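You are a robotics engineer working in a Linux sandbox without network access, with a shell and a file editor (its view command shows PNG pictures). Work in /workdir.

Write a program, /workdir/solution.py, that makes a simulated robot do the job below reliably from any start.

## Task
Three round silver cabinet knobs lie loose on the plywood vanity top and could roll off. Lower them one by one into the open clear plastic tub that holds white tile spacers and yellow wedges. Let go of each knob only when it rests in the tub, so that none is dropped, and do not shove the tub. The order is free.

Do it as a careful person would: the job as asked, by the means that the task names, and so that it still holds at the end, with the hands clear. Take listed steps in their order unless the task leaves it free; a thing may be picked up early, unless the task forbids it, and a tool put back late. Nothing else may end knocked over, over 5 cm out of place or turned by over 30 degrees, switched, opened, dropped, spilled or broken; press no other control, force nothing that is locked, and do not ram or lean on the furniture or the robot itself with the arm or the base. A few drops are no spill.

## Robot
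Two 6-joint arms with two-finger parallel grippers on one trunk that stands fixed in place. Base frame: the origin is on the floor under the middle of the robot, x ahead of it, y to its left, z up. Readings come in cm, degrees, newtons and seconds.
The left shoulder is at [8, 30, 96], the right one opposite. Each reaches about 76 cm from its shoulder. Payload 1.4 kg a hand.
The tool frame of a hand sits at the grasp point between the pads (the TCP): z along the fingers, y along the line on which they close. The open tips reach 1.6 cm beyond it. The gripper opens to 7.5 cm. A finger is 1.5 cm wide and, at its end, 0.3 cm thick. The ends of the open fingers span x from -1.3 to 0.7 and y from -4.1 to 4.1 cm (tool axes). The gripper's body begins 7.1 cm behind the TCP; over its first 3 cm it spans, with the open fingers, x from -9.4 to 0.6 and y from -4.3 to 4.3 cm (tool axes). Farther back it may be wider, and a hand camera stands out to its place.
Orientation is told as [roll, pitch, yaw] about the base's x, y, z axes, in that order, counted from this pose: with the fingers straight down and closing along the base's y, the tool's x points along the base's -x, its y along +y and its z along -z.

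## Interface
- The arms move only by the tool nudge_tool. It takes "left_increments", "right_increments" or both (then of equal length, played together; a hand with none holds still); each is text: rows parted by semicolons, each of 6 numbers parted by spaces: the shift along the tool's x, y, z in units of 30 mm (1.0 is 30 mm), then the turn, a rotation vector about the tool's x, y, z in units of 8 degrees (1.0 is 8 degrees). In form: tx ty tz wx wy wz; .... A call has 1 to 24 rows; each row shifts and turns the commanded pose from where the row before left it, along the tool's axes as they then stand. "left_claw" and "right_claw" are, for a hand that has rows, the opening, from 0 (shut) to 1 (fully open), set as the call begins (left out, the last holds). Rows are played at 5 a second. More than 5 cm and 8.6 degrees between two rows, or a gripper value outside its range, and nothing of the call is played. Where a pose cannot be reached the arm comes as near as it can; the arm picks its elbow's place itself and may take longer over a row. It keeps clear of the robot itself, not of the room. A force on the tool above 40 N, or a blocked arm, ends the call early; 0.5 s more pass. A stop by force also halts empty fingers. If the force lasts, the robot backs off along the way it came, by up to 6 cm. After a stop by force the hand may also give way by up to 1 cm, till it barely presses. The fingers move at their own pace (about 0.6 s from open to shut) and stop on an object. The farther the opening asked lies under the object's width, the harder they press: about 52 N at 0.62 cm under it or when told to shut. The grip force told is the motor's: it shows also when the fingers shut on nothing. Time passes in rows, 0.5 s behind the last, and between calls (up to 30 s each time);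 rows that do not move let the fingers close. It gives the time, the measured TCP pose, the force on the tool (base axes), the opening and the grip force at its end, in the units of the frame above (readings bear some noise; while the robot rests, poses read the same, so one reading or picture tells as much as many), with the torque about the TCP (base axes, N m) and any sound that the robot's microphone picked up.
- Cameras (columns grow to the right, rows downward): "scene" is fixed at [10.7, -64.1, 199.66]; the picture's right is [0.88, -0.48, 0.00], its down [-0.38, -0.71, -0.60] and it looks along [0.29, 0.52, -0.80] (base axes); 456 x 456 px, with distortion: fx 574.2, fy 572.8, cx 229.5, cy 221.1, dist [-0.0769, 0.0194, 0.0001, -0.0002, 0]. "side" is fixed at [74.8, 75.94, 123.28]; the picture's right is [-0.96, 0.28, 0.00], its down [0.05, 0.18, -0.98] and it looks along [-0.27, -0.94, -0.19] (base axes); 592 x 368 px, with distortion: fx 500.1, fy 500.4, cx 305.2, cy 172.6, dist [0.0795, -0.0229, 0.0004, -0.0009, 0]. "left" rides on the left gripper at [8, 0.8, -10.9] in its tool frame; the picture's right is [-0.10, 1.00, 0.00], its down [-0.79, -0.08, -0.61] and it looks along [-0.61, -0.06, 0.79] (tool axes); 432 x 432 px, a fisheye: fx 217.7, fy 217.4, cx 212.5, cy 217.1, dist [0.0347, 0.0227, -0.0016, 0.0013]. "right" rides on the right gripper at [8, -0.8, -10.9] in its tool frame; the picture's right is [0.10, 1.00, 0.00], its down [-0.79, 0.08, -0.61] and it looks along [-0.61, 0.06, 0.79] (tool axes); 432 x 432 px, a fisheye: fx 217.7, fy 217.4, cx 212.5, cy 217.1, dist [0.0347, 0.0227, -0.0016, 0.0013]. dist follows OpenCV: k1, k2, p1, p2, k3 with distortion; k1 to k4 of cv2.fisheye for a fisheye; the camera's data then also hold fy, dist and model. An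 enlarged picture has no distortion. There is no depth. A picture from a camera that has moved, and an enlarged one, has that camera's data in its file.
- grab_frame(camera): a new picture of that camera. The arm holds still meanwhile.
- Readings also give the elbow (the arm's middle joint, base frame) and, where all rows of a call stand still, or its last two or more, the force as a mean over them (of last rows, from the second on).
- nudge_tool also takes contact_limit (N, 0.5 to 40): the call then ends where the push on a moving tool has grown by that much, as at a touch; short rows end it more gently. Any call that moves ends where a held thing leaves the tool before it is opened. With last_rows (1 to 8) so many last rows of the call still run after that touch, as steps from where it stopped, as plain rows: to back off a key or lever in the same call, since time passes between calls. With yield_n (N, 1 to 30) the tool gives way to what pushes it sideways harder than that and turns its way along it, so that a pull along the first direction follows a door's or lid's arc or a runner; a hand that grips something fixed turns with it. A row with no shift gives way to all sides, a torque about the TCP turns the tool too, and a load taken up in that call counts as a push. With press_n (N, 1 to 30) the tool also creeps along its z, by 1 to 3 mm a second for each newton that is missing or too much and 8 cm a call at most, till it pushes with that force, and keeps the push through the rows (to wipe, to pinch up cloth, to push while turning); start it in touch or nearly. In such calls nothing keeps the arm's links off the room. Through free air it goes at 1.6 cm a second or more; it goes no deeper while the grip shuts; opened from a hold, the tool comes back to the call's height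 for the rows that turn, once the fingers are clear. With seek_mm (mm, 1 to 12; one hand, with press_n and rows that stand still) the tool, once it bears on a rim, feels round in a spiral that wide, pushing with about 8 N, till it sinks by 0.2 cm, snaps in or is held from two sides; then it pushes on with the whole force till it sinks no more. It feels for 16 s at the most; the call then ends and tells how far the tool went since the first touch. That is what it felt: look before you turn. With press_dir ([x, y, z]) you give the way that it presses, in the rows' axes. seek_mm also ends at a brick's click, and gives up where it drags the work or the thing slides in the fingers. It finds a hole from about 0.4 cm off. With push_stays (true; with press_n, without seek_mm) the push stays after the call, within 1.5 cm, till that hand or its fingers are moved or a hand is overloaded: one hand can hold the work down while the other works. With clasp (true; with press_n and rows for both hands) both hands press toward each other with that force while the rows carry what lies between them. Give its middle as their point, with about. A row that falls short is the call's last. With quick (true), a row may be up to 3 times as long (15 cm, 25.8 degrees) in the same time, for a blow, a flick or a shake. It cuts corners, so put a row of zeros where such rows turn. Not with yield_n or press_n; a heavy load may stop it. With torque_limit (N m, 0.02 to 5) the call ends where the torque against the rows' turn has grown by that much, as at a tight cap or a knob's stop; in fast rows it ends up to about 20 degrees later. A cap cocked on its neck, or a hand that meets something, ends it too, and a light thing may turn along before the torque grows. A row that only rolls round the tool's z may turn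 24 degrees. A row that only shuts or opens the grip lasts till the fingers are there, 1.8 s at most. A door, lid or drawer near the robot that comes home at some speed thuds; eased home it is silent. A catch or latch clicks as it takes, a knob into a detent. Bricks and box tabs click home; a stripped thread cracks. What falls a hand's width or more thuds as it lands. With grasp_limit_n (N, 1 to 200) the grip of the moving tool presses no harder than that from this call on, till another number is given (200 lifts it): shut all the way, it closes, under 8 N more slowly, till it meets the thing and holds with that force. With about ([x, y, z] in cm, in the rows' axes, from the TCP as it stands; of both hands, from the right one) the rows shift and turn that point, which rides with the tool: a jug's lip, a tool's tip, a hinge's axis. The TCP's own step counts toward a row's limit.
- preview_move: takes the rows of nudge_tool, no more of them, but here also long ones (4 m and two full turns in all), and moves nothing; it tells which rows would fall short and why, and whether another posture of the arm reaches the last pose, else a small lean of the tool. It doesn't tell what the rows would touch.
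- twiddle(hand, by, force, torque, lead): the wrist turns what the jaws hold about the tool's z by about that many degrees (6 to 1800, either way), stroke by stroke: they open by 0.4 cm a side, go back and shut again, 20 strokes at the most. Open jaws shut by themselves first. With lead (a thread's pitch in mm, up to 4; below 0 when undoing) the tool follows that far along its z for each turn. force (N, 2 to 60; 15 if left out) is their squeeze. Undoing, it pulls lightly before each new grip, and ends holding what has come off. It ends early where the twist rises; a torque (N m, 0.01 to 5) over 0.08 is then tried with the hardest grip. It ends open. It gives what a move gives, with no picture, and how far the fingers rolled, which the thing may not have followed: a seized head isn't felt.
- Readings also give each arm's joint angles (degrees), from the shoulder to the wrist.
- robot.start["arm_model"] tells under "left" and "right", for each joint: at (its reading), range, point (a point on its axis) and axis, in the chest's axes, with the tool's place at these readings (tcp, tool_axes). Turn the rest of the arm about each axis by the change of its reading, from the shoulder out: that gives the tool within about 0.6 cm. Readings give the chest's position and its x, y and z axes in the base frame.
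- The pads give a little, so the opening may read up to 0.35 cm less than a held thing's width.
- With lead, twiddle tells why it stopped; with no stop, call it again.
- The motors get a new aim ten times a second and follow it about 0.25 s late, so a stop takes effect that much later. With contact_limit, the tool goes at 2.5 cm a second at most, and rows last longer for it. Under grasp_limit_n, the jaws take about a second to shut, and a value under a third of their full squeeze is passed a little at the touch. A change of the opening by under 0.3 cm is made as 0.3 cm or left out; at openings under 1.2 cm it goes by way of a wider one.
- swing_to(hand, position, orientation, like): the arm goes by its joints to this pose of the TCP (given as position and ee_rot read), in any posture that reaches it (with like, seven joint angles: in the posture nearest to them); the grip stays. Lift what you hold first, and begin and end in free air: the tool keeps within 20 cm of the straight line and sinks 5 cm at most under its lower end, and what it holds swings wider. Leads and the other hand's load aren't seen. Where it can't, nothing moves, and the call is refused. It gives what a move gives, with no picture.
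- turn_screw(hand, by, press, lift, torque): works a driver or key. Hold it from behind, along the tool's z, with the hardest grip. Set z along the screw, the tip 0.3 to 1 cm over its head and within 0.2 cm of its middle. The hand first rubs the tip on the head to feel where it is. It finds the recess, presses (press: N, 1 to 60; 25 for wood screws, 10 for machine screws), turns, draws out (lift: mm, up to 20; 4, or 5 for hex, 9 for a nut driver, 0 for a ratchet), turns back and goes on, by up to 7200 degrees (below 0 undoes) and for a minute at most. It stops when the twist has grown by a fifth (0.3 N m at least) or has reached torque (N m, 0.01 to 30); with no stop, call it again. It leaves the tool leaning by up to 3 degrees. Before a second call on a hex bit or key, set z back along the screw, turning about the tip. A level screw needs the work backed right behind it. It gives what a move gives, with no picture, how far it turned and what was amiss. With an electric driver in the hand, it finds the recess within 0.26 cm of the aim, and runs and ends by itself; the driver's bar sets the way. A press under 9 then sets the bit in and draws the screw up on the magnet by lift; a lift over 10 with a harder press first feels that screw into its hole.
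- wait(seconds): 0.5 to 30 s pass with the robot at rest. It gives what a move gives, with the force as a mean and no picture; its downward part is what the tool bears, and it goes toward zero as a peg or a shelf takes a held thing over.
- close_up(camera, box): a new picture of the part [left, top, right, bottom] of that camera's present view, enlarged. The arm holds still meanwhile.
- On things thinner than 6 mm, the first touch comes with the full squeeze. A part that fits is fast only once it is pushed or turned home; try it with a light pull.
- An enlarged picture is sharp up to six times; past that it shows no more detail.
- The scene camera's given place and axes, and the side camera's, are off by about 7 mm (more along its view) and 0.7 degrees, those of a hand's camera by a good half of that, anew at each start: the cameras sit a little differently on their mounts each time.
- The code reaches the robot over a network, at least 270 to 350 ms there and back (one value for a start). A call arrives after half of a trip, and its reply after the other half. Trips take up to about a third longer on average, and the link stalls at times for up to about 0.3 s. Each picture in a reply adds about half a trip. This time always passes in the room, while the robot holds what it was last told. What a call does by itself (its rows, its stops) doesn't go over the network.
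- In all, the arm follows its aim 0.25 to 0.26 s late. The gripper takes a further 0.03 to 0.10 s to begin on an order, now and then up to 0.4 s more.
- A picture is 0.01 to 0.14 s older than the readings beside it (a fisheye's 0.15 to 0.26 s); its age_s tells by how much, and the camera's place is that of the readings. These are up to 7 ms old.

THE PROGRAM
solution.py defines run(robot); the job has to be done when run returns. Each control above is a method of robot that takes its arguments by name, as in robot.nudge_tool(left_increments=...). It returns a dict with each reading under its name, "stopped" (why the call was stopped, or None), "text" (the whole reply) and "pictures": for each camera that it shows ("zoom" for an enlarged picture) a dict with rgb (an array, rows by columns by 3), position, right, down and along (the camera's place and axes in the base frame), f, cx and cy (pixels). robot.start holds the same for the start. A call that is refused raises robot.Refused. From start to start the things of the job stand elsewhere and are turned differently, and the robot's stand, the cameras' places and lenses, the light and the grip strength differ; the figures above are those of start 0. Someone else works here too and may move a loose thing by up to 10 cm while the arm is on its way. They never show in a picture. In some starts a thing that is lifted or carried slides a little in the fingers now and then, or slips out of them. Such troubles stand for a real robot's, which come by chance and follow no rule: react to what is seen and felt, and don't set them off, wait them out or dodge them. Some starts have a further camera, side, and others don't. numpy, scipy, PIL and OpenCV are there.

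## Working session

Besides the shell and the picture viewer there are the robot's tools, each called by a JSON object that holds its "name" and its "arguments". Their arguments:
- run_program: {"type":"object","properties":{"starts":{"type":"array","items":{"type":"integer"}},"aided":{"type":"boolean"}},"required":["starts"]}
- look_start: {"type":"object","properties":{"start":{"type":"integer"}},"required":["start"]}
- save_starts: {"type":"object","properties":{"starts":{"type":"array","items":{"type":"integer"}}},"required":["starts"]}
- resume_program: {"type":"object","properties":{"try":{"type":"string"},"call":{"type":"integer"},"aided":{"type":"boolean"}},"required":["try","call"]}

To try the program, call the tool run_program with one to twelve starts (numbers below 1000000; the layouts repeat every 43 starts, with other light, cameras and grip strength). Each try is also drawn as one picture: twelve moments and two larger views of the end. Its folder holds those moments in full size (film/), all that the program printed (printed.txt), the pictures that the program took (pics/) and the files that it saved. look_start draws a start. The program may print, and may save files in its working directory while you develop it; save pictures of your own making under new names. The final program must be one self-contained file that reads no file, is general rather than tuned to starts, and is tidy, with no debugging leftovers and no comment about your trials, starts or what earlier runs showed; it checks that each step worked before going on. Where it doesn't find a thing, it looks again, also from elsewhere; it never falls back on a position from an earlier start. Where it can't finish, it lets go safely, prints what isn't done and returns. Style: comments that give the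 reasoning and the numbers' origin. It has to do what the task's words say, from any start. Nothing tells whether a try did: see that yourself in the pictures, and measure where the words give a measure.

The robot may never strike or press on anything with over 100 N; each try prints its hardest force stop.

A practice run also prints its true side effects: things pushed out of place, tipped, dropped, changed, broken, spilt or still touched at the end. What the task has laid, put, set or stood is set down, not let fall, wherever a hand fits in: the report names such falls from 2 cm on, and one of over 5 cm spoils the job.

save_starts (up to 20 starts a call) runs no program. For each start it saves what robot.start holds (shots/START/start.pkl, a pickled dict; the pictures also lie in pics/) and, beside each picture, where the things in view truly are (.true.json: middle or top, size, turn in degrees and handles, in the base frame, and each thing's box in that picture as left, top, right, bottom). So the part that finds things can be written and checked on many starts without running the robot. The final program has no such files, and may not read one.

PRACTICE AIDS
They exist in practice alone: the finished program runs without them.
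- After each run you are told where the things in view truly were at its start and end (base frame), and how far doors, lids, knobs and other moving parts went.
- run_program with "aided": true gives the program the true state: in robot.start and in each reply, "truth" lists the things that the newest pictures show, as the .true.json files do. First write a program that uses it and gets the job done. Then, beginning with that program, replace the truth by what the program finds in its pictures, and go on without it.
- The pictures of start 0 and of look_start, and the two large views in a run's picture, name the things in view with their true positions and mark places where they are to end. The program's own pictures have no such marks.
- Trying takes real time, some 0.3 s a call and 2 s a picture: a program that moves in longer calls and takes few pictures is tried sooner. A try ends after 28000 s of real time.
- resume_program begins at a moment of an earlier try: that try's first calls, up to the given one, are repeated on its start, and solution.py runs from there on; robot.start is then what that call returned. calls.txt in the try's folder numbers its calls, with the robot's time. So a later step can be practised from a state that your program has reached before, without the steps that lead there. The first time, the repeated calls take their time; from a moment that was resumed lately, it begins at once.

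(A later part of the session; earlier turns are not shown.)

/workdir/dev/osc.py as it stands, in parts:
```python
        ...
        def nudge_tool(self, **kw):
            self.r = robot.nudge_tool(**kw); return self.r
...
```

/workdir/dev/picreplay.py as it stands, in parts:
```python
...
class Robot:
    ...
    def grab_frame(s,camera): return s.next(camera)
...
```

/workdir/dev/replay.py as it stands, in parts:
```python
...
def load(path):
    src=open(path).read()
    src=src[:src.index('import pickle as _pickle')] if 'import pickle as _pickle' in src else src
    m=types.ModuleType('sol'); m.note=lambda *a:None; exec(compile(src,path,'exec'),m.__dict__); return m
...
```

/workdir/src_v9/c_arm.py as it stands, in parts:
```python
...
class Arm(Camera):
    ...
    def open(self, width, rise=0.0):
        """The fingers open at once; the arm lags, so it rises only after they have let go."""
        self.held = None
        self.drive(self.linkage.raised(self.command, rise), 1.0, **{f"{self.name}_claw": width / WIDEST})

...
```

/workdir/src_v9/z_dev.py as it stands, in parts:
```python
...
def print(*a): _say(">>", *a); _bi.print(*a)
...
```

```bash
cd /workdir && ls runs/070_start1023/pics | wc -l; ls runs/070_start1023/pics | grep png | tr '\n' ' '; awk '{printf "%s:%s:%s ", $1,$2,substr($4,1,1)}' runs/070_start1023/calls.txt
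```

```text
526
000_left.png 000_right.png 000_scene.png 000_side.png 001_zoom.png 006_zoom.png 011_scene.png 012_zoom.png 013_zoom.png 014_zoom.png 015_zoom.png 016_zoom.png 022_left.png 023_zoom.png 026_left.png 028_left.png 029_zoom.png 030_zoom.png 032_zoom.png 035_zoom.png 048_zoom.png 052_zoom.png 054_zoom.png 057_zoom.png 064_scene.png 065_zoom.png 066_zoom.png 067_zoom.png 068_zoom.png 069_zoom.png 070_zoom.png 072_zoom.png 078_left.png 079_zoom.png 084_left.png 085_zoom.png 086_zoom.png 088_zoom.png 091_zoom.png 102_zoom.png 105_zoom.png 112_scene.png 113_zoom.png 114_zoom.png 115_zoom.png 116_zoom.png 117_zoom.png 118_zoom.png 119_zoom.png 120_zoom.png 122_zoom.png 123_zoom.png 124_zoom.png 125_zoom.png 129_zoom.png 130_zoom.png 137_zoom.png 139_zoom.png 141_zoom.png 144_zoom.png 150_zoom.png 155_zoom.png 158_zoom.png 159_left.png 162_left.png 163_left.png 167_left.png 169_left.png 170_zoom.png 187_scene.png 188_zoom.png 189_zoom.png 190_zoom.png 191_zoom.png 192_zoom.png 193_zoom.png 194_zoom.png 195_zoom.png 196_zoom.png 197_zoom.png 198_zoom.png 204_zoom.png 205_zoom.png 209_zoom.png 211_zoom.png 213_zoom.png 215_zoom.png 220_zoom.png 225_zoom.png 229_zoom.png 230_left.png 234_left.png 238_left.png 240_left.png 241_zoom.png 249_scene.png 250_zoom.png 255_zoom.png 256_left.png 260_left.png 263_left.png 265_left.png 266_zoom.png 280_zoom.png 283_scene.png 284_zoom.png 285_zoom.png 286_zoom.png 287_zoom.png 288_zoom.png 289_zoom.png 290_zoom.png 291_zoom.png 292_zoom.png 293_zoom.png 298_left.png 299_zoom.png 302_left.png 303_zoom.png 304_zoom.png 306_zoom.png 308_zoom.png 310_zoom.png 312_zoom.png 314_zoom.png 316_zoom.png 322_zoom.png 326_zoom.png 331_zoom.png 332_left.png 338_left.png 341_left.png 343_left.png 344_left.png 345_zoom.png 357_scene.png 358_zoom.png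 362_zoom.png 363_left.png 365_left.png 369_left.png 371_left.png 372_zoom.png 379_scene.png 380_zoom.png 385_zoom.png 386_left.png 388_left.png 391_left.png 393_left.png 394_zoom.png 401_scene.png 402_zoom.png 406_zoom.png 407_left.png 409_left.png 412_left.png 414_left.png 415_zoom.png 422_scene.png 423_zoom.png 430_scene.png 431_zoom.png 432_zoom.png 433_zoom.png 434_zoom.png 435_zoom.png 436_zoom.png 437_zoom.png 438_zoom.png 439_zoom.png 440_zoom.png 441_zoom.png 442_zoom.png 443_zoom.png 444_zoom.png 445_zoom.png 446_zoom.png 450_left.png 453_left.png 454_zoom.png 456_zoom.png 458_zoom.png 460_zoom.png 467_zoom.png 470_zoom.png 477_scene.png 478_zoom.png 479_zoom.png 480_zoom.png 481_zoom.png 482_zoom.png 483_zoom.png 484_zoom.png 485_zoom.png 486_zoom.png 487_zoom.png 488_zoom.png 493_right.png 494_zoom.png 496_right.png 497_zoom.png 498_zoom.png 502_zoom.png 505_zoom.png 508_zoom.png 516_zoom.png 522_scene.png 523_zoom.png 524_zoom.png 525_zoom.png 526_zoom.png 527_zoom.png 528_zoom.png 529_zoom.png 530_zoom.png 531_zoom.png 532_zoom.png 533_zoom.png 534_zoom.png 535_zoom.png 536_zoom.png 537_zoom.png 538_zoom.png 542_left.png 544_left.png 545_zoom.png 547_zoom.png 549_zoom.png 551_zoom.png 553_zoom.png 556_zoom.png 558_zoom.png 562_zoom.png 566_zoom.png 570_zoom.png 571_left.png 576_left.png 579_left.png 582_left.png 583_zoom.png 593_scene.png 594_zoom.png 598_zoom.png 599_left.png 601_left.png 604_left.png 606_left.png 607_zoom.png 615_scene.png 616_zoom.png 620_zoom.png 621_left.png 625_left.png 626_left.png 629_left.png 631_left.png 632_zoom.png 640_zoom.png 646_scene.png 647_zoom.png 648_zoom.png 649_zoom.png 1:0.2:c 2:2.0:n 3:3.8:n 4:7.0:n 5:7.4:c 6:9.2:n 7:11.0:n 8:14.3:n 9:14.6:g 10:15.2:c 11:16.1:c 12:17.7:c 13:18.7:c 14:19.6:c 15:24.8:n 16:30.5:n 17:30.9:g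 18:31.7:c 19:33.9:n 20:35.5:n 21:35.8:g 22:36.2:g 23:36.9:c 24:37.9:c 25:40.6:n 26:40.9:c 27:42.2:n 28:42.5:c 29:44.1:n 30:45.4:n 31:46.6:n 32:47.7:n 33:50.3:n 34:51.3:n 35:52.4:n 36:53.4:n 37:54.4:n 38:55.4:n 39:55.7:c 40:58.3:n 41:59.3:n 42:59.7:c 43:62.1:n 44:62.4:c 45:64.8:n 46:65.1:c 47:66.7:n 48:68.5:n 49:70.0:n 50:75.2:n 51:75.5:g 52:76.2:c 53:77.0:c 54:78.1:c 55:79.1:c 56:80.0:c 57:81.0:c 58:81.9:c 59:87.3:n 60:91.5:n 61:95.1:n 62:95.4:g 63:96.2:c 64:98.4:n 65:99.6:n 66:100.8:n 67:101.1:g 68:101.8:c 69:102.6:c 70:105.2:n 71:105.5:c 72:107.2:n 73:107.5:c 74:109.0:n 75:110.0:n 76:111.0:n 77:113.1:n 78:114.3:n 79:115.3:n 80:116.4:n 81:117.4:n 82:118.4:n 83:118.7:c 84:120.9:n 85:121.2:c 86:122.7:n 87:124.6:n 88:126.8:n 89:130.2:n 90:133.6:n 91:133.9:g 92:134.6:c 93:135.4:c 94:136.5:c 95:137.5:c 96:138.5:c 97:139.4:c 98:140.4:c 99:141.4:c 100:142.3:c 101:143.2:c 102:144.2:c 103:145.2:c 104:149.1:n 105:154.8:n 106:155.1:c 107:155.9:c 108:157.9:n 109:159.0:n 110:160.0:n 111:161.0:n 112:162.1:n 113:162.4:c 114:163.9:n 115:164.2:c 116:165.8:n 117:166.1:c 118:167.6:n 119:168.0:c 120:169.3:n 121:170.3:n 122:171.4:n 123:172.4:n 124:173.4:n 125:173.7:c 126:176.4:n 127:177.8:n 128:179.3:n 129:179.6:c 130:185.0:n 131:186.4:n 132:186.7:c 133:187.3:g 134:193.7:n 135:194.0:g 136:194.4:g 137:196.3:n 138:198.0:n 139:198.4:g 140:200.8:n 141:201.1:g 142:201.8:c 143:203.3:n 144:204.7:n 145:205.8:n 146:207.0:n 147:208.2:n 148:209.2:n 149:210.2:n 150:211.3:n 151:212.3:n 152:213.8:n 153:215.5:n 154:217.9:n 155:220.2:n 156:225.2:n 157:225.7:g 158:226.2:c 159:227.0:c 160:228.0:c 161:228.9:c 162:229.8:c 163:230.7:c 164:231.8:c 165:232.8:c 166:233.6:c 167:234.6:c 168:235.6:c 169:239.2:n 170:243.2:n 171:247.1:n 172:248.5:n 173:248.8:c 174:249.5:c 175:251.8:n 176:252.8:n 177:253.1:c 178:254.9:n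 179:255.3:c 180:256.8:n 181:257.1:c 182:258.6:n 183:258.9:c 184:260.4:n 185:261.7:n 186:262.7:n 187:263.7:n 188:264.1:c 189:267.2:n 190:268.6:n 191:270.2:n 192:270.5:c 193:275.3:n 194:276.5:n 195:279.1:n 196:279.5:c 197:280.1:g 198:285.8:n 199:287.2:n 200:287.5:g 201:289.2:n 202:290.5:n 203:292.2:n 204:292.5:g 205:294.4:n 206:294.7:g 207:295.4:c 208:297.3:n 209:298.4:n 210:300.4:n 211:302.7:n 212:304.9:n 213:307.0:n 214:307.3:g 215:307.9:c 216:313.0:n 217:314.2:n 218:317.4:n 219:318.7:n 220:319.0:c 221:319.5:g 222:324.5:n 223:325.9:n 224:326.2:g 225:327.9:n 226:329.5:n 227:329.9:g 228:331.7:n 229:332.0:g 230:332.8:c 231:334.5:n 232:335.7:n 233:336.9:n 234:338.1:n 235:339.1:n 236:340.2:n 237:341.2:n 238:342.4:n 239:343.4:n 240:344.5:n 241:346.0:n 242:348.7:n 243:349.0:c 244:351.9:n 245:357.1:n 246:357.4:g 247:358.1:c 248:358.9:c 249:360.0:c 250:360.9:c 251:361.9:c 252:362.9:c 253:363.9:c 254:364.8:c 255:365.8:c 256:366.7:c 257:370.3:n 258:375.7:n 259:377.1:n 260:377.4:g 261:378.2:c 262:379.8:n 263:381.0:n 264:381.3:g 265:382.1:c 266:382.8:c 267:384.8:n 268:385.1:c 269:386.7:n 270:387.0:c 271:388.7:n 272:389.0:c 273:390.5:n 274:390.8:c 275:392.3:n 276:392.6:c 277:394.1:n 278:394.5:c 279:396.0:n 280:397.2:n 281:398.5:n 282:399.5:n 283:399.9:c 284:402.6:n 285:404.0:n 286:405.6:n 287:405.9:c 288:410.5:n 289:411.9:n 290:414.6:n 291:416.2:n 292:416.5:c 293:417.1:g 294:421.7:n 295:423.2:n 296:425.2:n 297:427.1:n 298:427.4:g 299:429.4:n 300:431.1:n 301:431.4:g 302:433.5:n 303:433.8:g 304:434.2:g 305:435.0:c 306:436.7:n 307:438.2:n 308:439.5:n 309:440.5:n 310:442.9:n 311:445.5:n 312:446.9:n 313:448.2:n 314:450.0:n 315:451.6:n 316:451.9:g 317:452.6:c 318:457.4:n 319:459.8:n 320:461.4:n 321:461.7:c 322:462.3:g 323:467.4:n 324:467.7:g 325:469.6:n 326:470.6:n 327:472.3:n 328:472.6:g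 329:474.4:n 330:474.8:g 331:475.5:c 332:477.6:n 333:479.9:n 334:481.4:n 335:483.3:n 336:484.9:n 337:485.2:g 338:485.8:c 339:490.6:n 340:491.8:n 341:494.3:n 342:495.9:n 343:496.2:c 344:496.7:g 345:502.1:n 346:502.4:g 347:504.1:n 348:505.7:n 349:506.0:g 350:508.0:n 351:508.3:g 352:509.0:c 353:511.1:n 354:513.2:n 355:515.5:n 356:516.9:n 357:518.5:n 358:518.9:g 359:519.5:c 360:524.5:n 361:527.0:n 362:528.6:n 363:528.9:c 364:529.5:g 365:535.0:n 366:535.3:g 367:537.0:n 368:538.6:n 369:539.0:g 370:540.8:n 371:541.1:g 372:541.9:c 373:543.5:n 374:545.5:n 375:548.0:n 376:549.8:n 377:551.5:n 378:551.8:g 379:552.4:c 380:554.5:n 381:555.9:n 382:557.3:n 383:558.6:n 384:560.2:n 385:566.0:n 386:566.3:g 387:566.9:c 388:567.7:c 389:568.9:c 390:569.8:c 391:570.8:c 392:571.7:c 393:572.6:c 394:573.6:c 395:574.5:c 396:575.4:c 397:576.3:c 398:577.2:c 399:578.1:c 400:579.1:c 401:580.0:c 402:580.9:c 403:585.8:n 404:590.2:n 405:593.8:n 406:594.1:g 407:596.2:n 408:596.6:g 409:597.3:c 410:599.9:n 411:600.2:c 412:602.7:n 413:603.0:c 414:604.5:n 415:604.9:c 416:606.3:n 417:609.0:n 418:610.6:n 419:611.6:n 420:612.7:n 421:613.9:n 422:614.2:c 423:616.6:n 424:617.7:n 425:618.0:c 426:619.6:n 427:621.6:n 428:624.1:n 429:627.5:n 430:630.8:n 431:631.1:g 432:631.7:c 433:632.5:c 434:633.6:c 435:634.5:c 436:635.4:c 437:636.3:c 438:637.3:c 439:638.2:c 440:639.0:c 441:639.9:c 442:640.8:c 443:645.7:n 444:651.2:n 445:652.7:n 446:654.0:n 447:654.4:g 448:655.1:c 449:656.9:n 450:657.2:g 451:658.0:c 452:658.8:c 453:660.9:n 454:661.9:n 455:663.0:n 456:663.3:c 457:665.0:n 458:665.3:c 459:666.8:n 460:667.9:n 461:668.2:c 462:669.4:n 463:670.5:n 464:671.5:n 465:672.5:n 466:673.5:n 467:676.0:n 468:677.2:n 469:677.5:c 470:678.9:n 471:681.1:n 472:683.5:n 473:684.8:n 474:690.0:n 475:690.3:g 476:691.0:c 477:691.8:c 478:692.9:c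 479:693.9:c 480:694.8:c 481:695.7:c 482:696.7:c 483:697.6:c 484:698.6:c 485:699.5:c 486:700.4:c 487:701.3:c 488:702.4:c 489:703.3:c 490:704.3:c 491:705.2:c 492:708.6:n 493:713.8:n 494:715.2:n 495:715.5:g 496:717.6:n 497:717.9:g 498:718.6:c 499:720.8:n 500:721.1:c 501:722.8:n 502:723.1:c 503:724.7:n 504:725.0:c 505:726.5:n 506:726.9:c 507:728.4:n 508:728.7:c 509:730.2:n 510:730.5:c 511:732.0:n 512:733.5:n 513:734.5:n 514:734.8:c 515:737.7:n 516:739.1:n 517:740.7:n 518:741.0:c 519:745.5:n 520:746.7:n 521:750.3:n 522:750.6:c 523:751.1:g 524:755.3:n 525:756.8:n 526:758.9:n 527:760.1:n 528:760.4:g 529:762.3:n 530:763.8:n 531:764.1:g 532:766.1:n 533:766.5:g 534:767.2:c 535:769.1:n 536:770.5:n 537:771.8:n 538:772.8:n 539:775.2:n 540:777.2:n 541:780.1:n 542:781.3:n 543:783.5:n 544:783.9:g 545:784.5:c 546:789.6:n 547:790.9:n 548:794.1:n 549:794.5:c 550:795.0:g 551:800.1:n 552:800.4:g 553:801.9:n 554:803.5:n 555:803.8:g 556:805.7:n 557:806.0:g 558:806.8:c 559:808.4:n 560:809.7:n 561:810.7:n 562:812.9:n 563:814.8:n 564:817.7:n 565:819.6:n 566:819.9:g 567:820.6:c 568:825.5:n 569:826.7:n 570:829.3:n 571:829.6:c 572:830.2:g 573:835.9:n 574:837.3:n 575:838.6:n 576:838.9:g 577:839.4:g 578:841.2:n 579:842.8:n 580:843.1:g 581:845.0:n 582:845.4:g 583:846.1:c 584:848.0:n 585:849.2:n 586:850.5:n 587:851.7:n 588:852.8:n 589:853.8:n 590:856.3:n 591:856.6:c 592:859.8:n 593:861.0:n 594:864.5:n 595:867.7:n 596:868.0:g 597:868.6:c 598:869.4:c 599:870.6:c 
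```

```bash
cd /workdir && python - <<'E'
import cv2,numpy as np,json
d='runs/070_start1023/pics/'
names=['159_left','163_left','169_left','170_zoom','188_zoom','189_zoom','230_left','234_left','240_left','241_zoom','250_zoom','265_left']
ims=[]
for n in names:
    im=cv2.resize(cv2.imread(d+n+'.png'),(400,400)); cv2.putText(im,n,(5,20),0,0.6,(0,255,0),2); ims.append(im)
    j=json.load(open(d+n+'.json')); print(n,j.get('position'),j.get('along'))
cv2.imwrite('v/a.png',np.vstack([np.hstack(ims[i:i+4]) for i in range(0,12,4)]))
E
```

```text
159_left [41.98, 7.12, 102.64] [0.9209, -0.3826, 0.0754]
163_left [49.73, 3.41, 102.64] [0.9703, -0.2202, 0.1008]
169_left [50.55, 4.13, 98.85] [0.9776, -0.2105, 0.0039]
170_zoom [50.55, 4.13, 98.85] [0.9775, -0.2105, 0.0038]
188_zoom [48.16, -63.5, 164.55] [-0.0247, 0.7492, -0.6619]
189_zoom [48.16, -63.5, 164.55] [-0.0247, 0.7492, -0.6619]
230_left [41.41, 9.42, 103.31] [0.8436, -0.5336, 0.0594]
234_left [47.67, 4.57, 103.11] [0.8515, -0.5227, 0.041]
240_left [48.43, 5.14, 100.24] [0.8515, -0.5243, 0.0014]
241_zoom [48.44, 5.15, 100.24] [0.8516, -0.5242, 0.0015]
250_zoom [48.16, -63.5, 164.55] [-0.0247, 0.7492, -0.6619]
265_left [46.52, 4.39, 101.4] [0.9769, -0.2032, -0.0666]
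```

View /workdir/v/a.png

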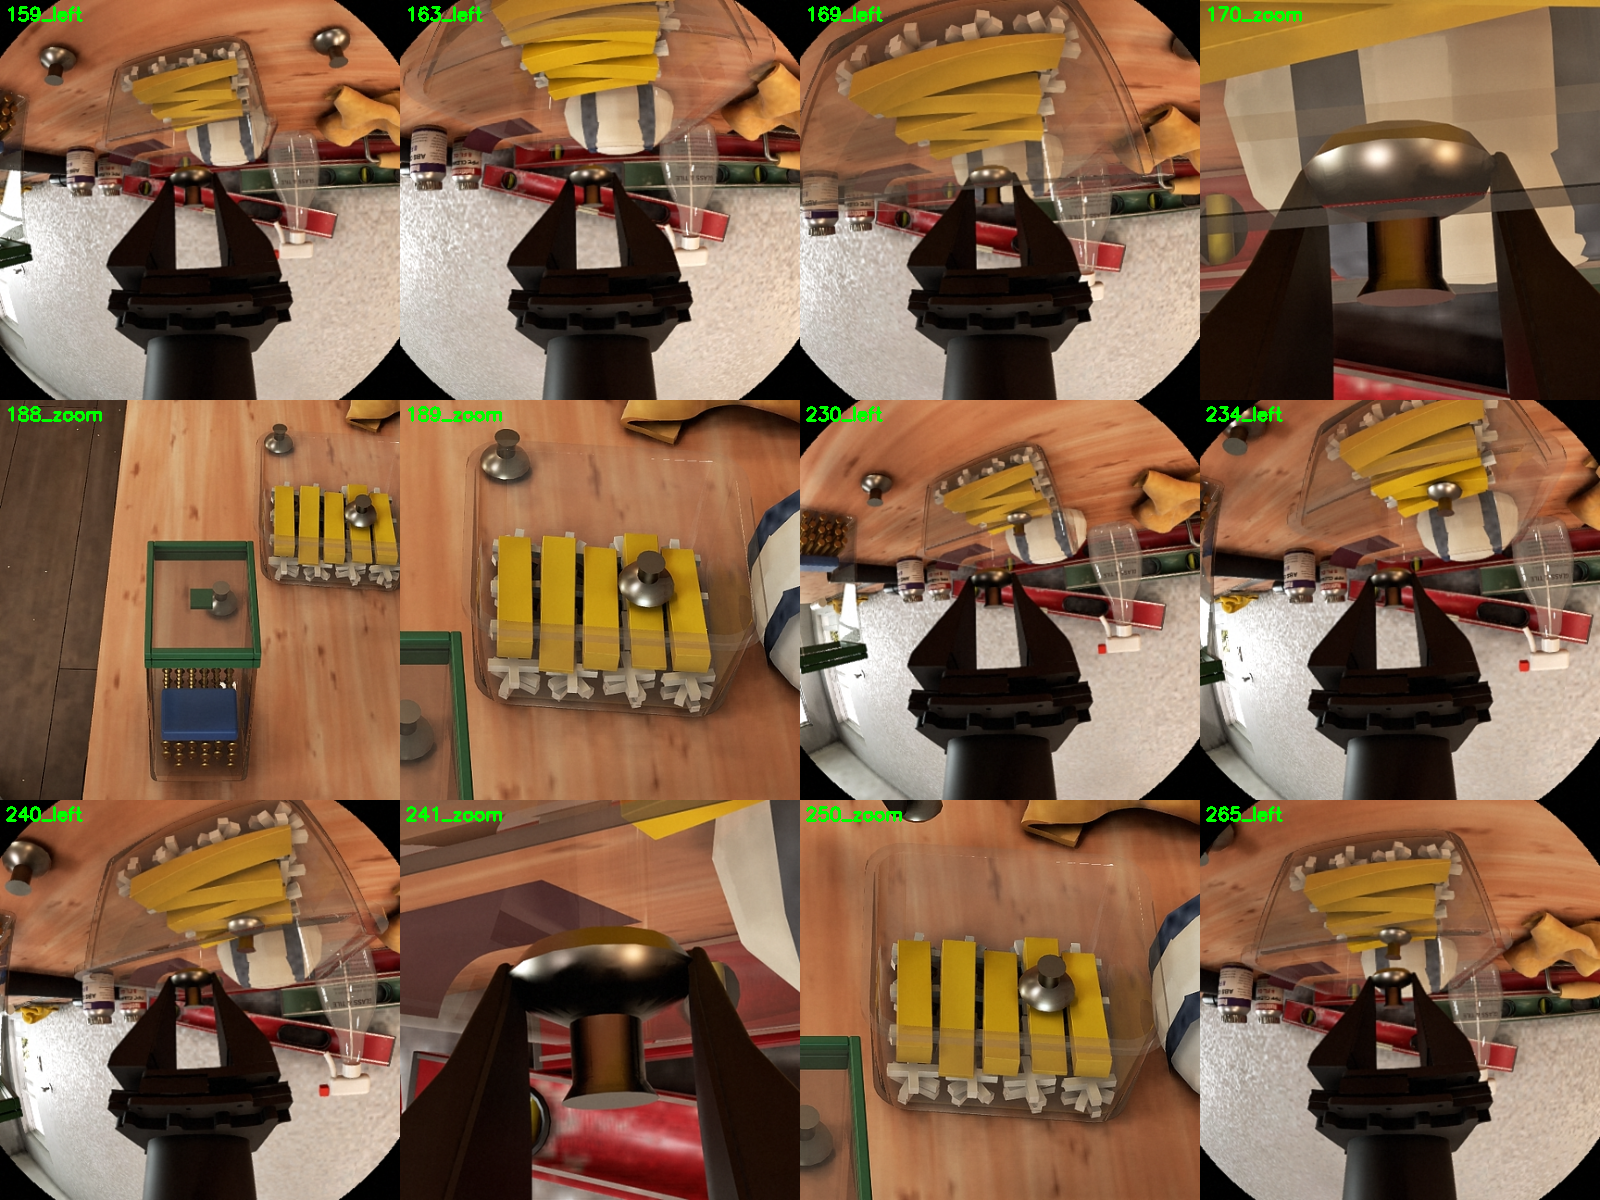

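```bash
cd /workdir && cat > solution.py <<'E'
def run(robot):
    print(robot.start["text"])
    r = robot.grab_frame(camera="scene")
    print([(t["name"], t["centre"], t.get("yaw"), t.get("tilt")) for t in r["truth"] if "knob" in t["name"] or "tub" in t["name"]])
    robot.grab_frame(camera="left")
    robot.grab_frame(camera="side")
E
```

```text
(no output)
```

{"name": "resume_program", "arguments": {"try": "070_start1023", "call": 153, "aided": true}}

```text
start 1023: the program ran to its end; ended at 217 s after 3 calls; force stops 1, the hardest at 40 N; side effects: none; picture: runs/072_start1023/film.png
truly, at the start (base frame, cm): cabinet knob middle [56.6, 14.5, 90.8], turned -163.0 degrees; clear plastic tub middle [61.5, 0.7, 93.5], turned -90.0 degrees; cabinet knob middle [57.0, -9.8, 90.8], turned 105.0 degrees; cabinet knob middle [48.2, 10.1, 90.8], turned 10.0 degrees; construction screw middle [45.9, -19.5, 90.4], turned -88.0 degrees; construction screw middle [45.9, -19.5, 91.2], turned 92.0 degrees; construction screw middle [45.9, -19.5, 92.0], turned -88.0 degrees; construction screw middle [45.9, -19.5, 92.8], turned 91.0 degrees; construction screw middle [45.9, -19.5, 93.6], turned -88.0 degrees; construction screw middle [47.0, -20.1, 92.8], turned -88.0 degrees; construction screw middle [47.0, -20.1, 93.6], turned 91.0 degrees; construction screw middle [48.0, -19.4, 90.4], turned -89.0 degrees; bit holder middle [48.6, -21.5, 94.7], turned -88.0 degrees; construction screw middle [48.0, -19.4, 93.6], turned -89.0 degrees; construction screw middle [49.0, -20.0, 90.4], turned 92.0 degrees; construction screw middle [49.0, -20.0, 91.2], turned -88.0 degrees
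truly, at the end (base frame, cm): cabinet knob middle [56.6, 14.5, 90.8], turned -163.0 degrees; clear plastic tub middle [61.3, 1.1, 93.5], turned -93.0 degrees; cabinet knob middle [50.3, -7.0, 90.9], turned 102.0 degrees; cabinet knob middle [63.9, 1.8, 93.6], turned 23.0 degrees; levelling wedge middle [63.8, 1.3, 92.2], turned 88.0 degrees; levelling wedge middle [61.3, 1.1, 92.2], turned -95.0 degrees; tile spacer middle [62.8, -0.5, 91.2], turned -92.0 degrees; tile spacer middle [63.2, 5.4, 91.2], turned -81.0 degrees; levelling wedge middle [58.9, 0.9, 92.2], turned 86.0 degrees; levelling wedge middle [66.1, 1.2, 92.2], turned -92.0 degrees; tile spacer middle [63.2, 5.4, 90.7], turned -70.0 degrees; tile spacer middle [59.9, 5.7, 91.2], turned -97.0 degrees; tile spacer middle [66.2, 5.3, 91.2], turned -93.0 degrees; tile spacer middle [60.0, 5.6, 90.7], turned -126.0 degrees; tile spacer middle [62.6, -3.4, 91.2], turned -85.0 degrees; levelling wedge middle [56.5, 1.8, 92.2], turned -93.0 degrees
truly, parts that move: screw box lid turns from 0 (shut) to 168 (open) degrees: -0 at the start, -0 to -0 on the way, -0 at the end
clock: 215.5
left_position: [63.53, 1.47, 97.24]
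left_ee_rot: [-1.0, -50.0, -8.0]
left_force: [4.8, -2.0, -0.1]
left_moment: [0.02, 0.07, -0.01]
left_gripper_width: 3.88
left_gripper_force: 0.0
left_joint angles: [29.3, 61.5, 0.0, 24.7, 45.5, 105.2, 14.0]
left_elbow: [28.0, 17.6, 108.6]
right_position: [18.27, -51.32, 97.82]
right_ee_rot: [-0.2, -4.9, -59.9]
right_force: [-0.4, -0.3, -0.1]
right_moment: [-0.02, 0.01, 0.02]
right_gripper_width: 7.51
right_gripper_force: 0.1
right_joint angles: [-59.9, -0.6, 0.0, 104.9, 70.8, 90.2, -0.1]
right_elbow: [6.89, -31.5, 122.4]
left joints allow a turn about the tool's z of: [130.0, -100.0]
chest position: [0.01, 0.0, 96.02]
chest axes: [[1.0, 0.0, 0.0], [0.0, 1.0, 0.0], [0.0, 0.0, 1.0]]
stops so far: 1, the hardest at 40 N
stopped in row 5 (left hand): the force on the tool passed its limit at 40 N (the readings are from after the stop); the commanded pose is now the measured one
[('cabinet knob', [56.6, 14.5, 90.8], -163.0, 0), ('clear plastic tub', [61.3, 1.1, 93.5], -93.0, 0), ('cabinet knob', [50.3, -7.0, 90.9], 102.0, 0), ('cabinet knob', [63.9, 1.8, 93.6], 23.0, 7)]
```

```bash
cd /workdir && python - <<'E'
import cv2,numpy as np,json
d='runs/070_start1023/pics/'
names=['338_left','344_left','345_zoom','358_zoom','371_left','372_zoom','393_left','394_zoom','414_left','582_left','606_left','631_left']
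ims=[]
for n in names:
    im=cv2.resize(cv2.imread(d+n+'.png'),(400,400)); cv2.putText(im,n,(5,20),0,0.6,(0,255,0),2); ims.append(im)
    j=json.load(open(d+n+'.json')); print(n,j.get('position'),j.get('along'))
cv2.imwrite('v/a.png',np.vstack([np.hstack(ims[i:i+4]) for i in range(0,12,4)]))
E
cat > solution.py <<'E'
import numpy as np
from scipy.spatial.transform import Rotation as R
def run(robot):
    def show(r):
        print(r["left_position"], r["left_ee_rot"], r["left_force"], r["left_joint angles"])
    def truth():
        r = robot.grab_frame(camera="scene")
        print([(t["name"][:3], t["centre"], t.get("yaw"), t.get("tilt")) for t in r["truth"] if "knob" in t["name"] or "tub" in t["name"]])
        r = robot.grab_frame(camera="left")
        print([(t["name"][:3], t["centre"], t.get("yaw"), t.get("tilt")) for t in r["truth"] if "knob" in t["name"] or "tub" in t["name"]])
    r = robot.start
    show(r); truth()
    ax = R.from_euler("xyz", r["left_ee_rot"], degrees=True).as_matrix() @ np.diag([-1., 1, -1])
    for k in range(8):
        d = ax.T @ np.array([0, 0, -0.25]) / 3
        r = robot.nudge_tool(left_increments="%f %f %f 0 0 0; %f %f %f 0 0 0" % (*d, *d))
        show(r)
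        if k % 2: truth()
E
```

```text
338_left [48.59, 4.39, 103.36] [0.8495, -0.5227, 0.071]
344_left [48.78, 5.39, 100.21] [0.8478, -0.5299, 0.0217]
345_zoom [48.78, 5.39, 100.21] [0.8478, -0.5298, 0.0218]
358_zoom [48.16, -63.5, 164.55] [-0.0247, 0.7492, -0.6619]
371_left [48.66, 5.14, 100.24] [0.8492, -0.5253, 0.0534]
372_zoom [48.66, 5.14, 100.24] [0.8493, -0.5253, 0.0533]
393_left [48.77, 5.3, 100.23] [0.8494, -0.5245, 0.0589]
394_zoom [48.77, 5.31, 100.23] [0.8493, -0.5246, 0.0589]
414_left [48.75, 4.96, 100.09] [0.8477, -0.5279, 0.0523]
582_left [48.74, 5.51, 100.28] [0.8471, -0.5313, -0.0073]
606_left [48.64, 5.22, 100.51] [0.8495, -0.5275, 0.0063]
631_left [52.57, 3.43, 98.42] [0.9206, -0.3675, 0.1322]
```

View /workdir/v/a.png

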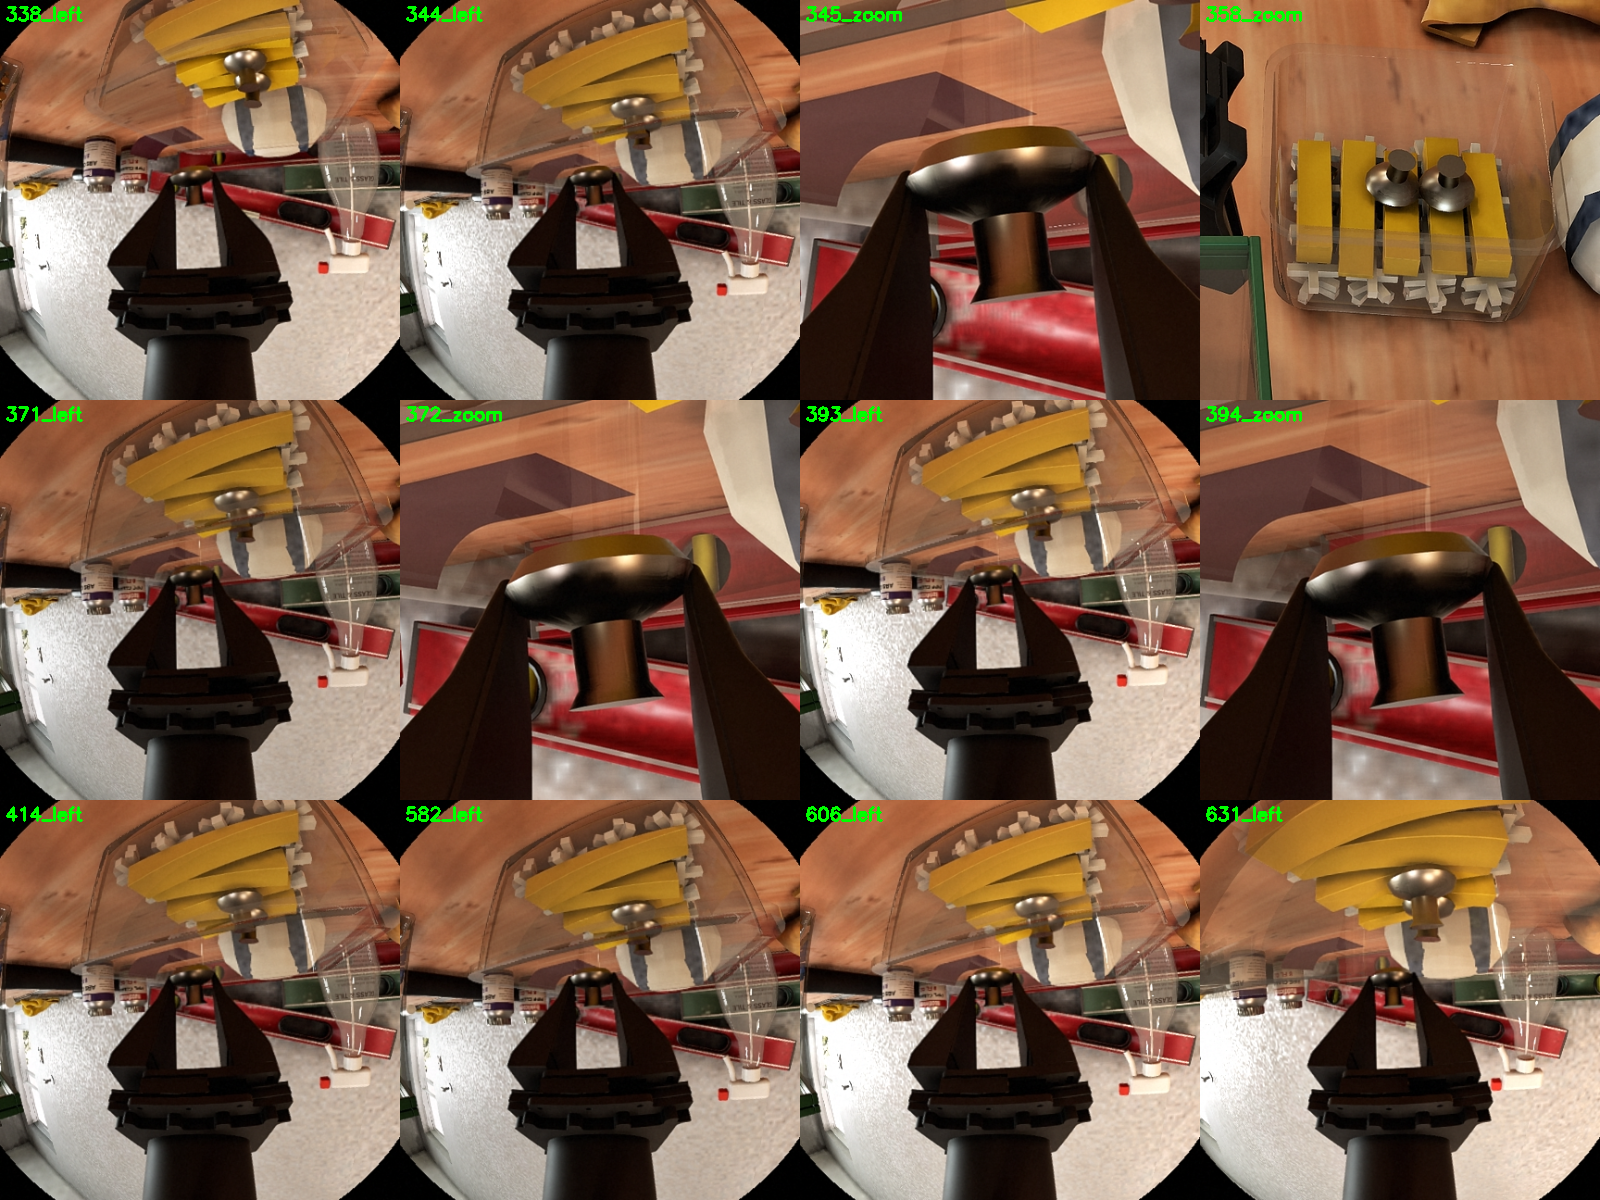

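{"name": "resume_program", "arguments": {"try": "070_start1023", "call": 331, "aided": true}}

```text
start 1023: the program ran to its end; ended at 490 s after 18 calls; force stops 1, the hardest at 40 N; side effects: wedge is still touched; knob is still touched; picture: runs/073_start1023/film.png
truly, at the start (base frame, cm): cabinet knob middle [56.6, 14.5, 90.8], turned -163.0 degrees; clear plastic tub middle [61.5, 0.7, 93.5], turned -90.0 degrees; cabinet knob middle [57.0, -9.8, 90.8], turned 105.0 degrees; cabinet knob middle [48.2, 10.1, 90.8], turned 10.0 degrees; construction screw middle [45.9, -19.5, 90.4], turned -88.0 degrees; construction screw middle [45.9, -19.5, 91.2], turned 92.0 degrees; construction screw middle [45.9, -19.5, 92.0], turned -88.0 degrees; construction screw middle [45.9, -19.5, 92.8], turned 91.0 degrees; construction screw middle [45.9, -19.5, 93.6], turned -88.0 degrees; construction screw middle [47.0, -20.1, 92.8], turned -88.0 degrees; construction screw middle [47.0, -20.1, 93.6], turned 91.0 degrees; construction screw middle [48.0, -19.4, 90.4], turned -89.0 degrees; bit holder middle [48.6, -21.5, 94.7], turned -88.0 degrees; construction screw middle [48.0, -19.4, 93.6], turned -89.0 degrees; construction screw middle [49.0, -20.0, 90.4], turned 92.0 degrees; construction screw middle [49.0, -20.0, 91.2], turned -88.0 degrees
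truly, at the end (base frame, cm): cabinet knob middle [61.1, 1.9, 93.7], turned -114.0 degrees; clear plastic tub middle [61.3, 1.1, 93.5], turned -93.0 degrees; cabinet knob middle [61.4, -1.9, 94.0], turned 84.0 degrees; cabinet knob middle [63.9, 1.8, 93.6], turned 23.0 degrees; levelling wedge middle [61.4, 1.1, 92.2], turned -94.0 degrees; tile spacer middle [59.5, -3.2, 91.2], turned -93.0 degrees; tile spacer middle [62.6, -3.4, 91.2], turned -85.0 degrees; tile spacer middle [59.5, -3.2, 90.7], turned -59.0 degrees; tile spacer middle [62.7, -3.3, 90.7], turned -70.0 degrees; levelling wedge middle [58.9, 0.9, 92.2], turned 86.0 degrees; tile spacer middle [62.7, -3.3, 90.2], turned -77.0 degrees; levelling wedge middle [63.8, 1.3, 92.2], turned 88.0 degrees; tile spacer middle [56.5, -0.1, 91.2], turned -87.0 degrees; levelling wedge middle [56.5, 1.8, 92.2], turned -93.0 degrees; tile spacer middle [56.3, -3.0, 91.2], turned -90.0 degrees; tile spacer middle [56.6, -0.1, 90.7], turned -79.0 degrees
truly, parts that move: left chest top drawer slides from 0 (shut) to 412 (open) mm: 0 at the start, 0 to 0 on the way, 0 at the end; screw box lid turns from 0 (shut) to 168 (open) degrees: -0 at the start, -0 to -0 on the way, -0 at the end
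[60.24, -1.9, 100.74] [-0.2, -55.6, -28.2] [-2.8, 1.0, 0.2] [30.9, 44.7, 0.0, 51.7, 28.0, 92.1, 1.5]
[('cab', [61.0, 2.0, 93.7], -114.0, 8), ('cle', [61.3, 1.1, 93.5], -93.0, 0), ('cab', [61.0, -1.8, 98.6], 84.0, 5), ('cab', [63.9, 1.8, 93.6], 23.0, 7)]
[('cab', [61.0, 2.0, 93.7], -114.0, 8), ('cle', [61.3, 1.1, 93.5], -93.0, 0), ('cab', [61.0, -1.8, 98.6], 84.0, 5), ('cab', [63.9, 1.8, 93.6], 23.0, 7)]
[60.31, -1.95, 100.08] [-0.1, -55.4, -28.2] [0.1, -1.0, 1.1] [30.9, 44.9, 0.0, 52.8, 27.0, 92.1, 1.5]
[60.27, -1.88, 98.93] [-0.1, -54.8, -28.2] [-3.2, 1.0, -0.7] [30.9, 45.1, 0.0, 54.8, 25.4, 92.1, 1.5]
[('cab', [61.0, 2.0, 93.7], -114.0, 8), ('cle', [61.3, 1.1, 93.5], -93.0, 0), ('cab', [61.0, -1.7, 96.8], 84.0, 4), ('cab', [63.9, 1.8, 93.6], 23.0, 7)]
[('cab', [61.0, 2.0, 93.7], -114.0, 8), ('cle', [61.3, 1.1, 93.5], -93.0, 0), ('cab', [61.0, -1.7, 96.8], 84.0, 4), ('cab', [63.9, 1.8, 93.6], 23.0, 7)]
[60.27, -1.84, 98.04] [0.0, -54.6, -28.2] [8.3, -5.3, 1.2] [30.9, 45.1, 0.0, 56.5, 23.8, 92.1, 1.5]
[60.23, -1.86, 97.36] [0.0, -54.3, -28.3] [4.2, -3.5, 0.8] [30.9, 45.2, 0.0, 57.7, 22.7, 92.1, 1.5]
[('cab', [61.0, 2.0, 93.7], -114.0, 8), ('cle', [61.3, 1.1, 93.5], -93.0, 0), ('cab', [61.0, -1.7, 95.1], 84.0, 4), ('cab', [63.9, 1.8, 93.6], 23.0, 7)]
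[('cab', [61.0, 2.0, 93.7], -114.0, 8), ('cle', [61.3, 1.1, 93.5], -93.0, 0), ('cab', [61.0, -1.7, 95.1], 84.0, 4), ('cab', [63.9, 1.8, 93.6], 23.0, 7)]
[60.26, -1.88, 96.92] [0.0, -54.4, -28.3] [9.5, -6.2, 2.0] [30.9, 45.3, 0.0, 58.6, 21.7, 92.1, 1.5]
[60.27, -1.9, 96.4] [0.0, -54.3, -28.3] [3.6, -3.0, 1.4] [30.9, 45.4, 0.0, 59.7, 20.7, 92.1, 1.5]
[('cab', [61.0, 2.0, 93.7], -114.0, 8), ('cle', [61.3, 1.1, 93.5], -93.0, 0), ('cab', [61.0, -1.7, 94.2], 84.0, 4), ('cab', [63.9, 1.8, 93.6], 23.0, 7)]
[('cab', [61.0, 2.0, 93.7], -114.0, 8), ('cle', [61.3, 1.1, 93.5], -93.0, 0), ('cab', [61.0, -1.7, 94.2], 84.0, 4), ('cab', [63.9, 1.8, 93.6], 23.0, 7)]
[60.48, -2.02, 96.24] [-0.1, -55.1, -28.2] [6.7, -4.3, -0.1] [30.9, 45.4, 0.0, 60.5, 19.0, 92.1, 1.5]
[60.64, -2.06, 96.2] [-0.2, -55.9, -28.1] [5.5, -4.5, 2.1] [30.9, 45.2, 0.0, 61.6, 17.3, 92.1, 1.5]
[('cab', [61.1, 1.9, 93.7], -114.0, 8), ('cle', [61.3, 1.1, 93.5], -93.0, 0), ('cab', [61.4, -1.9, 94.0], 84.0, 5), ('cab', [63.9, 1.8, 93.6], 23.0, 7)]
[('cab', [61.1, 1.9, 93.7], -114.0, 8), ('cle', [61.3, 1.1, 93.5], -93.0, 0), ('cab', [61.4, -1.9, 94.0], 84.0, 5), ('cab', [63.9, 1.8, 93.6], 23.0, 7)]
```

```bash
cd /workdir && python - <<'E'
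import glob,re,numpy as np
rows=[]
for f in sorted(glob.glob('runs/0[5-7]*/notes.txt')):
    lags=[]
    for l in open(f):
        if l.strip().startswith('lower'):
            v=[float(x) for x in re.findall(r'-?\d+\.?\d*',l)]
            if len(v)==8 and v[6]>1: lags.append(-v[5])
    if lags: rows.append((max(lags),f))
rows.sort(reverse=True)
print(len(rows)); print([(round(a,2),f.split('/')[1]) for a,f in rows[:15]]); print(np.percentile([a for a,_ in rows],[10,50,90]))
E
grep -n "lower\|eased\|opened" runs/071_start1023/notes.txt | cut -c1-120; grep -n "STALL" -r src; sed -n 425,458p src/e_job.py; cat dev/ed.py
```

```text
51
[(1.15, '062_start163'), (0.83, '054_start234'), (0.83, '053_start229'), (0.83, '053_start228'), (0.78, '051_start93'), (0.77, '066_start197'), (0.77, '051_start134'), (0.76, '069_start124'), (0.76, '054_start239'), (0.76, '051_start104'), (0.75, '069_start38'), (0.75, '051_start108'), (0.74, '054_start242'), (0.73, '060_start77'), (0.73, '054_start243')]
[0.49 0.67 0.77]
204:    lower [62.63  0.06 95.29] [ 0.2  -0.    0.31] 2.49 0.00
205:    lower [62.66  0.07 94.89] [ 0.18 -0.01 -0.13] 2.11 0.01
206:    lower [62.8   0.03 94.31] [ 0.03  0.03 -0.25] 1.53 0.15
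207:    lower [62.69  0.12 93.52] [ 0.13 -0.05  0.04] 0.75 0.01
208:    lower [62.73  0.07 93.56] [ 0.09 -0.01 -0.26] 0.79 0.05
209:    lower [62.7   0.04 93.4 ] [ 0.12  0.03 -0.36] 0.63 0.01
210:    lower [62.82 -0.11 92.98] [-0.01  0.18 -0.16] 0.22 0.16
211:    lower [62.89 -0.23 92.62] [-0.09  0.3   0.  ] -0.14 0.23
212:    eased [62.89 -0.23 92.62] [-0.09  0.3   0.  ] 0.00
213:    opened [62.95 -0.13 92.67] [-0.12  0.19  0.76]
293:    lower [59.46  0.92 95.69] [ 0.23  0.1  -0.09] 2.82 0.00
294:    lower [59.47  0.92 94.88] [ 0.23  0.1  -0.22] 2.02 -0.00
295:    lower [59.55  0.97 94.53] [ 0.15  0.05 -0.54] 1.68 0.08
296:    lower [59.56  0.89 94.06] [ 0.13  0.14 -0.64] 1.22 0.07
297:    lower [59.42  0.87 93.38] [ 0.26  0.16 -0.36] 0.55 -0.01
298:    lower [59.52  0.82 93.33] [ 0.16  0.21 -0.51] 0.50 0.05
299:    lower [59.5   0.97 92.82] [ 0.17  0.06 -0.2 ] 0.01 -0.01
300:    lower [59.49  0.95 92.83] [ 0.17  0.08 -0.41] 0.02 -0.00
301:    lower [59.66  0.85 92.73] [-0.    0.19 -0.51] -0.09 0.19
302:    eased [59.66  0.85 92.73] [-0.    0.19 -0.51] 0.00
303:    opened [59.71  0.82 93.8 ] [-0.03  0.21 -0.78]
390:    lower [60.11 -2.52 96.19] [ 0.09 -0.15 -0.39] 3.13 0.00
391:    lower [60.   -2.54 95.02] [ 0.22 -0.13 -0.22] 1.94 -0.05
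392:    lower [60.05 -2.56 94.43] [ 0.17 -0.11 -0.28] 1.34 0.01
393:    lower [60.09 -2.63 94.07] [ 0.13 -0.04 -0.36] 0.97 0.05
394:    lower [60.05 -2.56 93.62] [ 0.17 -0.11 -0.24] 0.52 0.00
395:    lower [60.04 -2.57 93.6 ] [ 0.18 -0.09 -0.42] 0.50 -0.00
396:    lower [60.08 -2.58 93.46] [ 0.13 -0.08 -0.48] 0.36 0.04
397:    lower [60.09 -2.61 93.4 ] [ 0.12 -0.05 -0.62] 0.30 0.05
398:    lower [60.26 -2.72 93.26] [-0.07  0.06 -0.68] 0.15 0.25
399:    eased [60.42 -2.71 93.11] [-0.22  0.05 -0.34] -0.15
400:    opened [60.29 -2.65 92.95] [-0.07 -0.02  0.63]
src/e_job.py:8:STALL = 1.6  # friction alone holds the hand up to 1 cm above its command
src/e_job.py:444:            if bend @ ahead > CREEP * np.interp(gap, [-0.2, 0.6], [0.4, 1.6]) or arm.lead[2] < -STALL:
            raise Setback("the grip was too poor to carry the knob")

    # Setting it down

    def descend(self, arm, floor):
        """Lower the held knob until it bears on something, and tell its height over the floor then.

        The force readings are too coarse to feel a touch, and the stretched arm wavers up and down by
        half a centimetre. But fore and aft it is steady, until a touch bends the soft wrist."""
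        ahead = heading_of(arm.hand.axes)
        leads = []
        while True:
            gap = lowest_point(arm.hand @ arm.held) - floor
            leads.append(arm.lead)
            bend = np.median(leads, axis=0) - arm.lead
            note("lower", arm.hand.at, arm.lead, gap, bend @ ahead)
            if gap < -2:  # deeper than the spacers give
                return np.inf
            # Where no touch is expected yet it takes a clearer sign, and where one is overdue a fainter one.
            if bend @ ahead > CREEP * np.interp(gap, [-0.2, 0.6], [0.4, 1.6]) or arm.lead[2] < -STALL:
                if bend[2] > 0.25:  # take off the pressure that has built up, but not so much that the knob lifts
                    arm.shift((bend[2] - 0.1) * UP)
                note("eased", arm.hand.at, arm.lead, lowest_point(arm.hand @ arm.held) - floor - gap)
                return gap
            arm.shift(-np.clip(gap / 3, 0.2, 1.0) * UP)

    def set_back(self, arm):
        """Put the held knob down on the vanity, straight below."""
        self.descend(arm, TOP)
        self.room.loose.append(resting(arm.hand @ arm.held))
        arm.open(PICK_OPENING)

    def sight_tub(self, arm):
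        """Correct the hand's pose by the wedges, if they are seen well enough where they are expected."""
def sub(p,old,new):
    p='/workdir/src/'+p; s=open(p).read(); assert s.count(old)==1,(p,old,s.count(old)); open(p,'w').write(s.replace(old,new))
def between(p,a,b,new):
    p='/workdir/src/'+p; s=open(p).read(); assert s.count(a)==1,(a,s.count(a)); i=s.index(a); j=s.index(b,i) if b else len(s); open(p,'w').write(s[:i]+new+s[j:])
A,B,C,D,E='a_head.py','b_vision.py','c_arm.py','d_plan.py','e_job.py'
```

```bash
cd /workdir && cat > solution.py <<'E'
import numpy as np
from scipy.spatial.transform import Rotation as R
np.set_printoptions(precision=2, suppress=True)
def run(robot):
    r = robot.start
    p0, e0 = np.array(r["left_position"]), np.array(r["left_ee_rot"])
    ax = R.from_euler("xyz", e0, degrees=True).as_matrix() @ np.diag([-1., 1, -1])
    cmd = p0.copy()
    def go(d, n=4):
        d = np.array(d, float); cmd[:] += d
        t = ax.T @ d / 3 / n
        r = robot.nudge_tool(left_increments="; ".join(["%f %f %f 0 0 0" % tuple(t)] * n))
        print(d, "lead", cmd - r["left_position"], "rot", e0 - r["left_ee_rot"], r["left_force"], r["left_joint angles"][1:5], r["stopped"])
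    go([0, 0, 0]); go([0,0,0])
    go([-2, 0, 10], 12)
    for k in range(2):
        go([0, 0, 4], 6); go([0, 0, -4], 6); go([0, 0, -3], 6); go([0, 0, 3], 6)
    go([-4, 0, 0], 6); go([4, 0, 0], 6); go([0, 3, 0], 6); go([0, -3, 0], 6)
E
```

```text
(no output)
```

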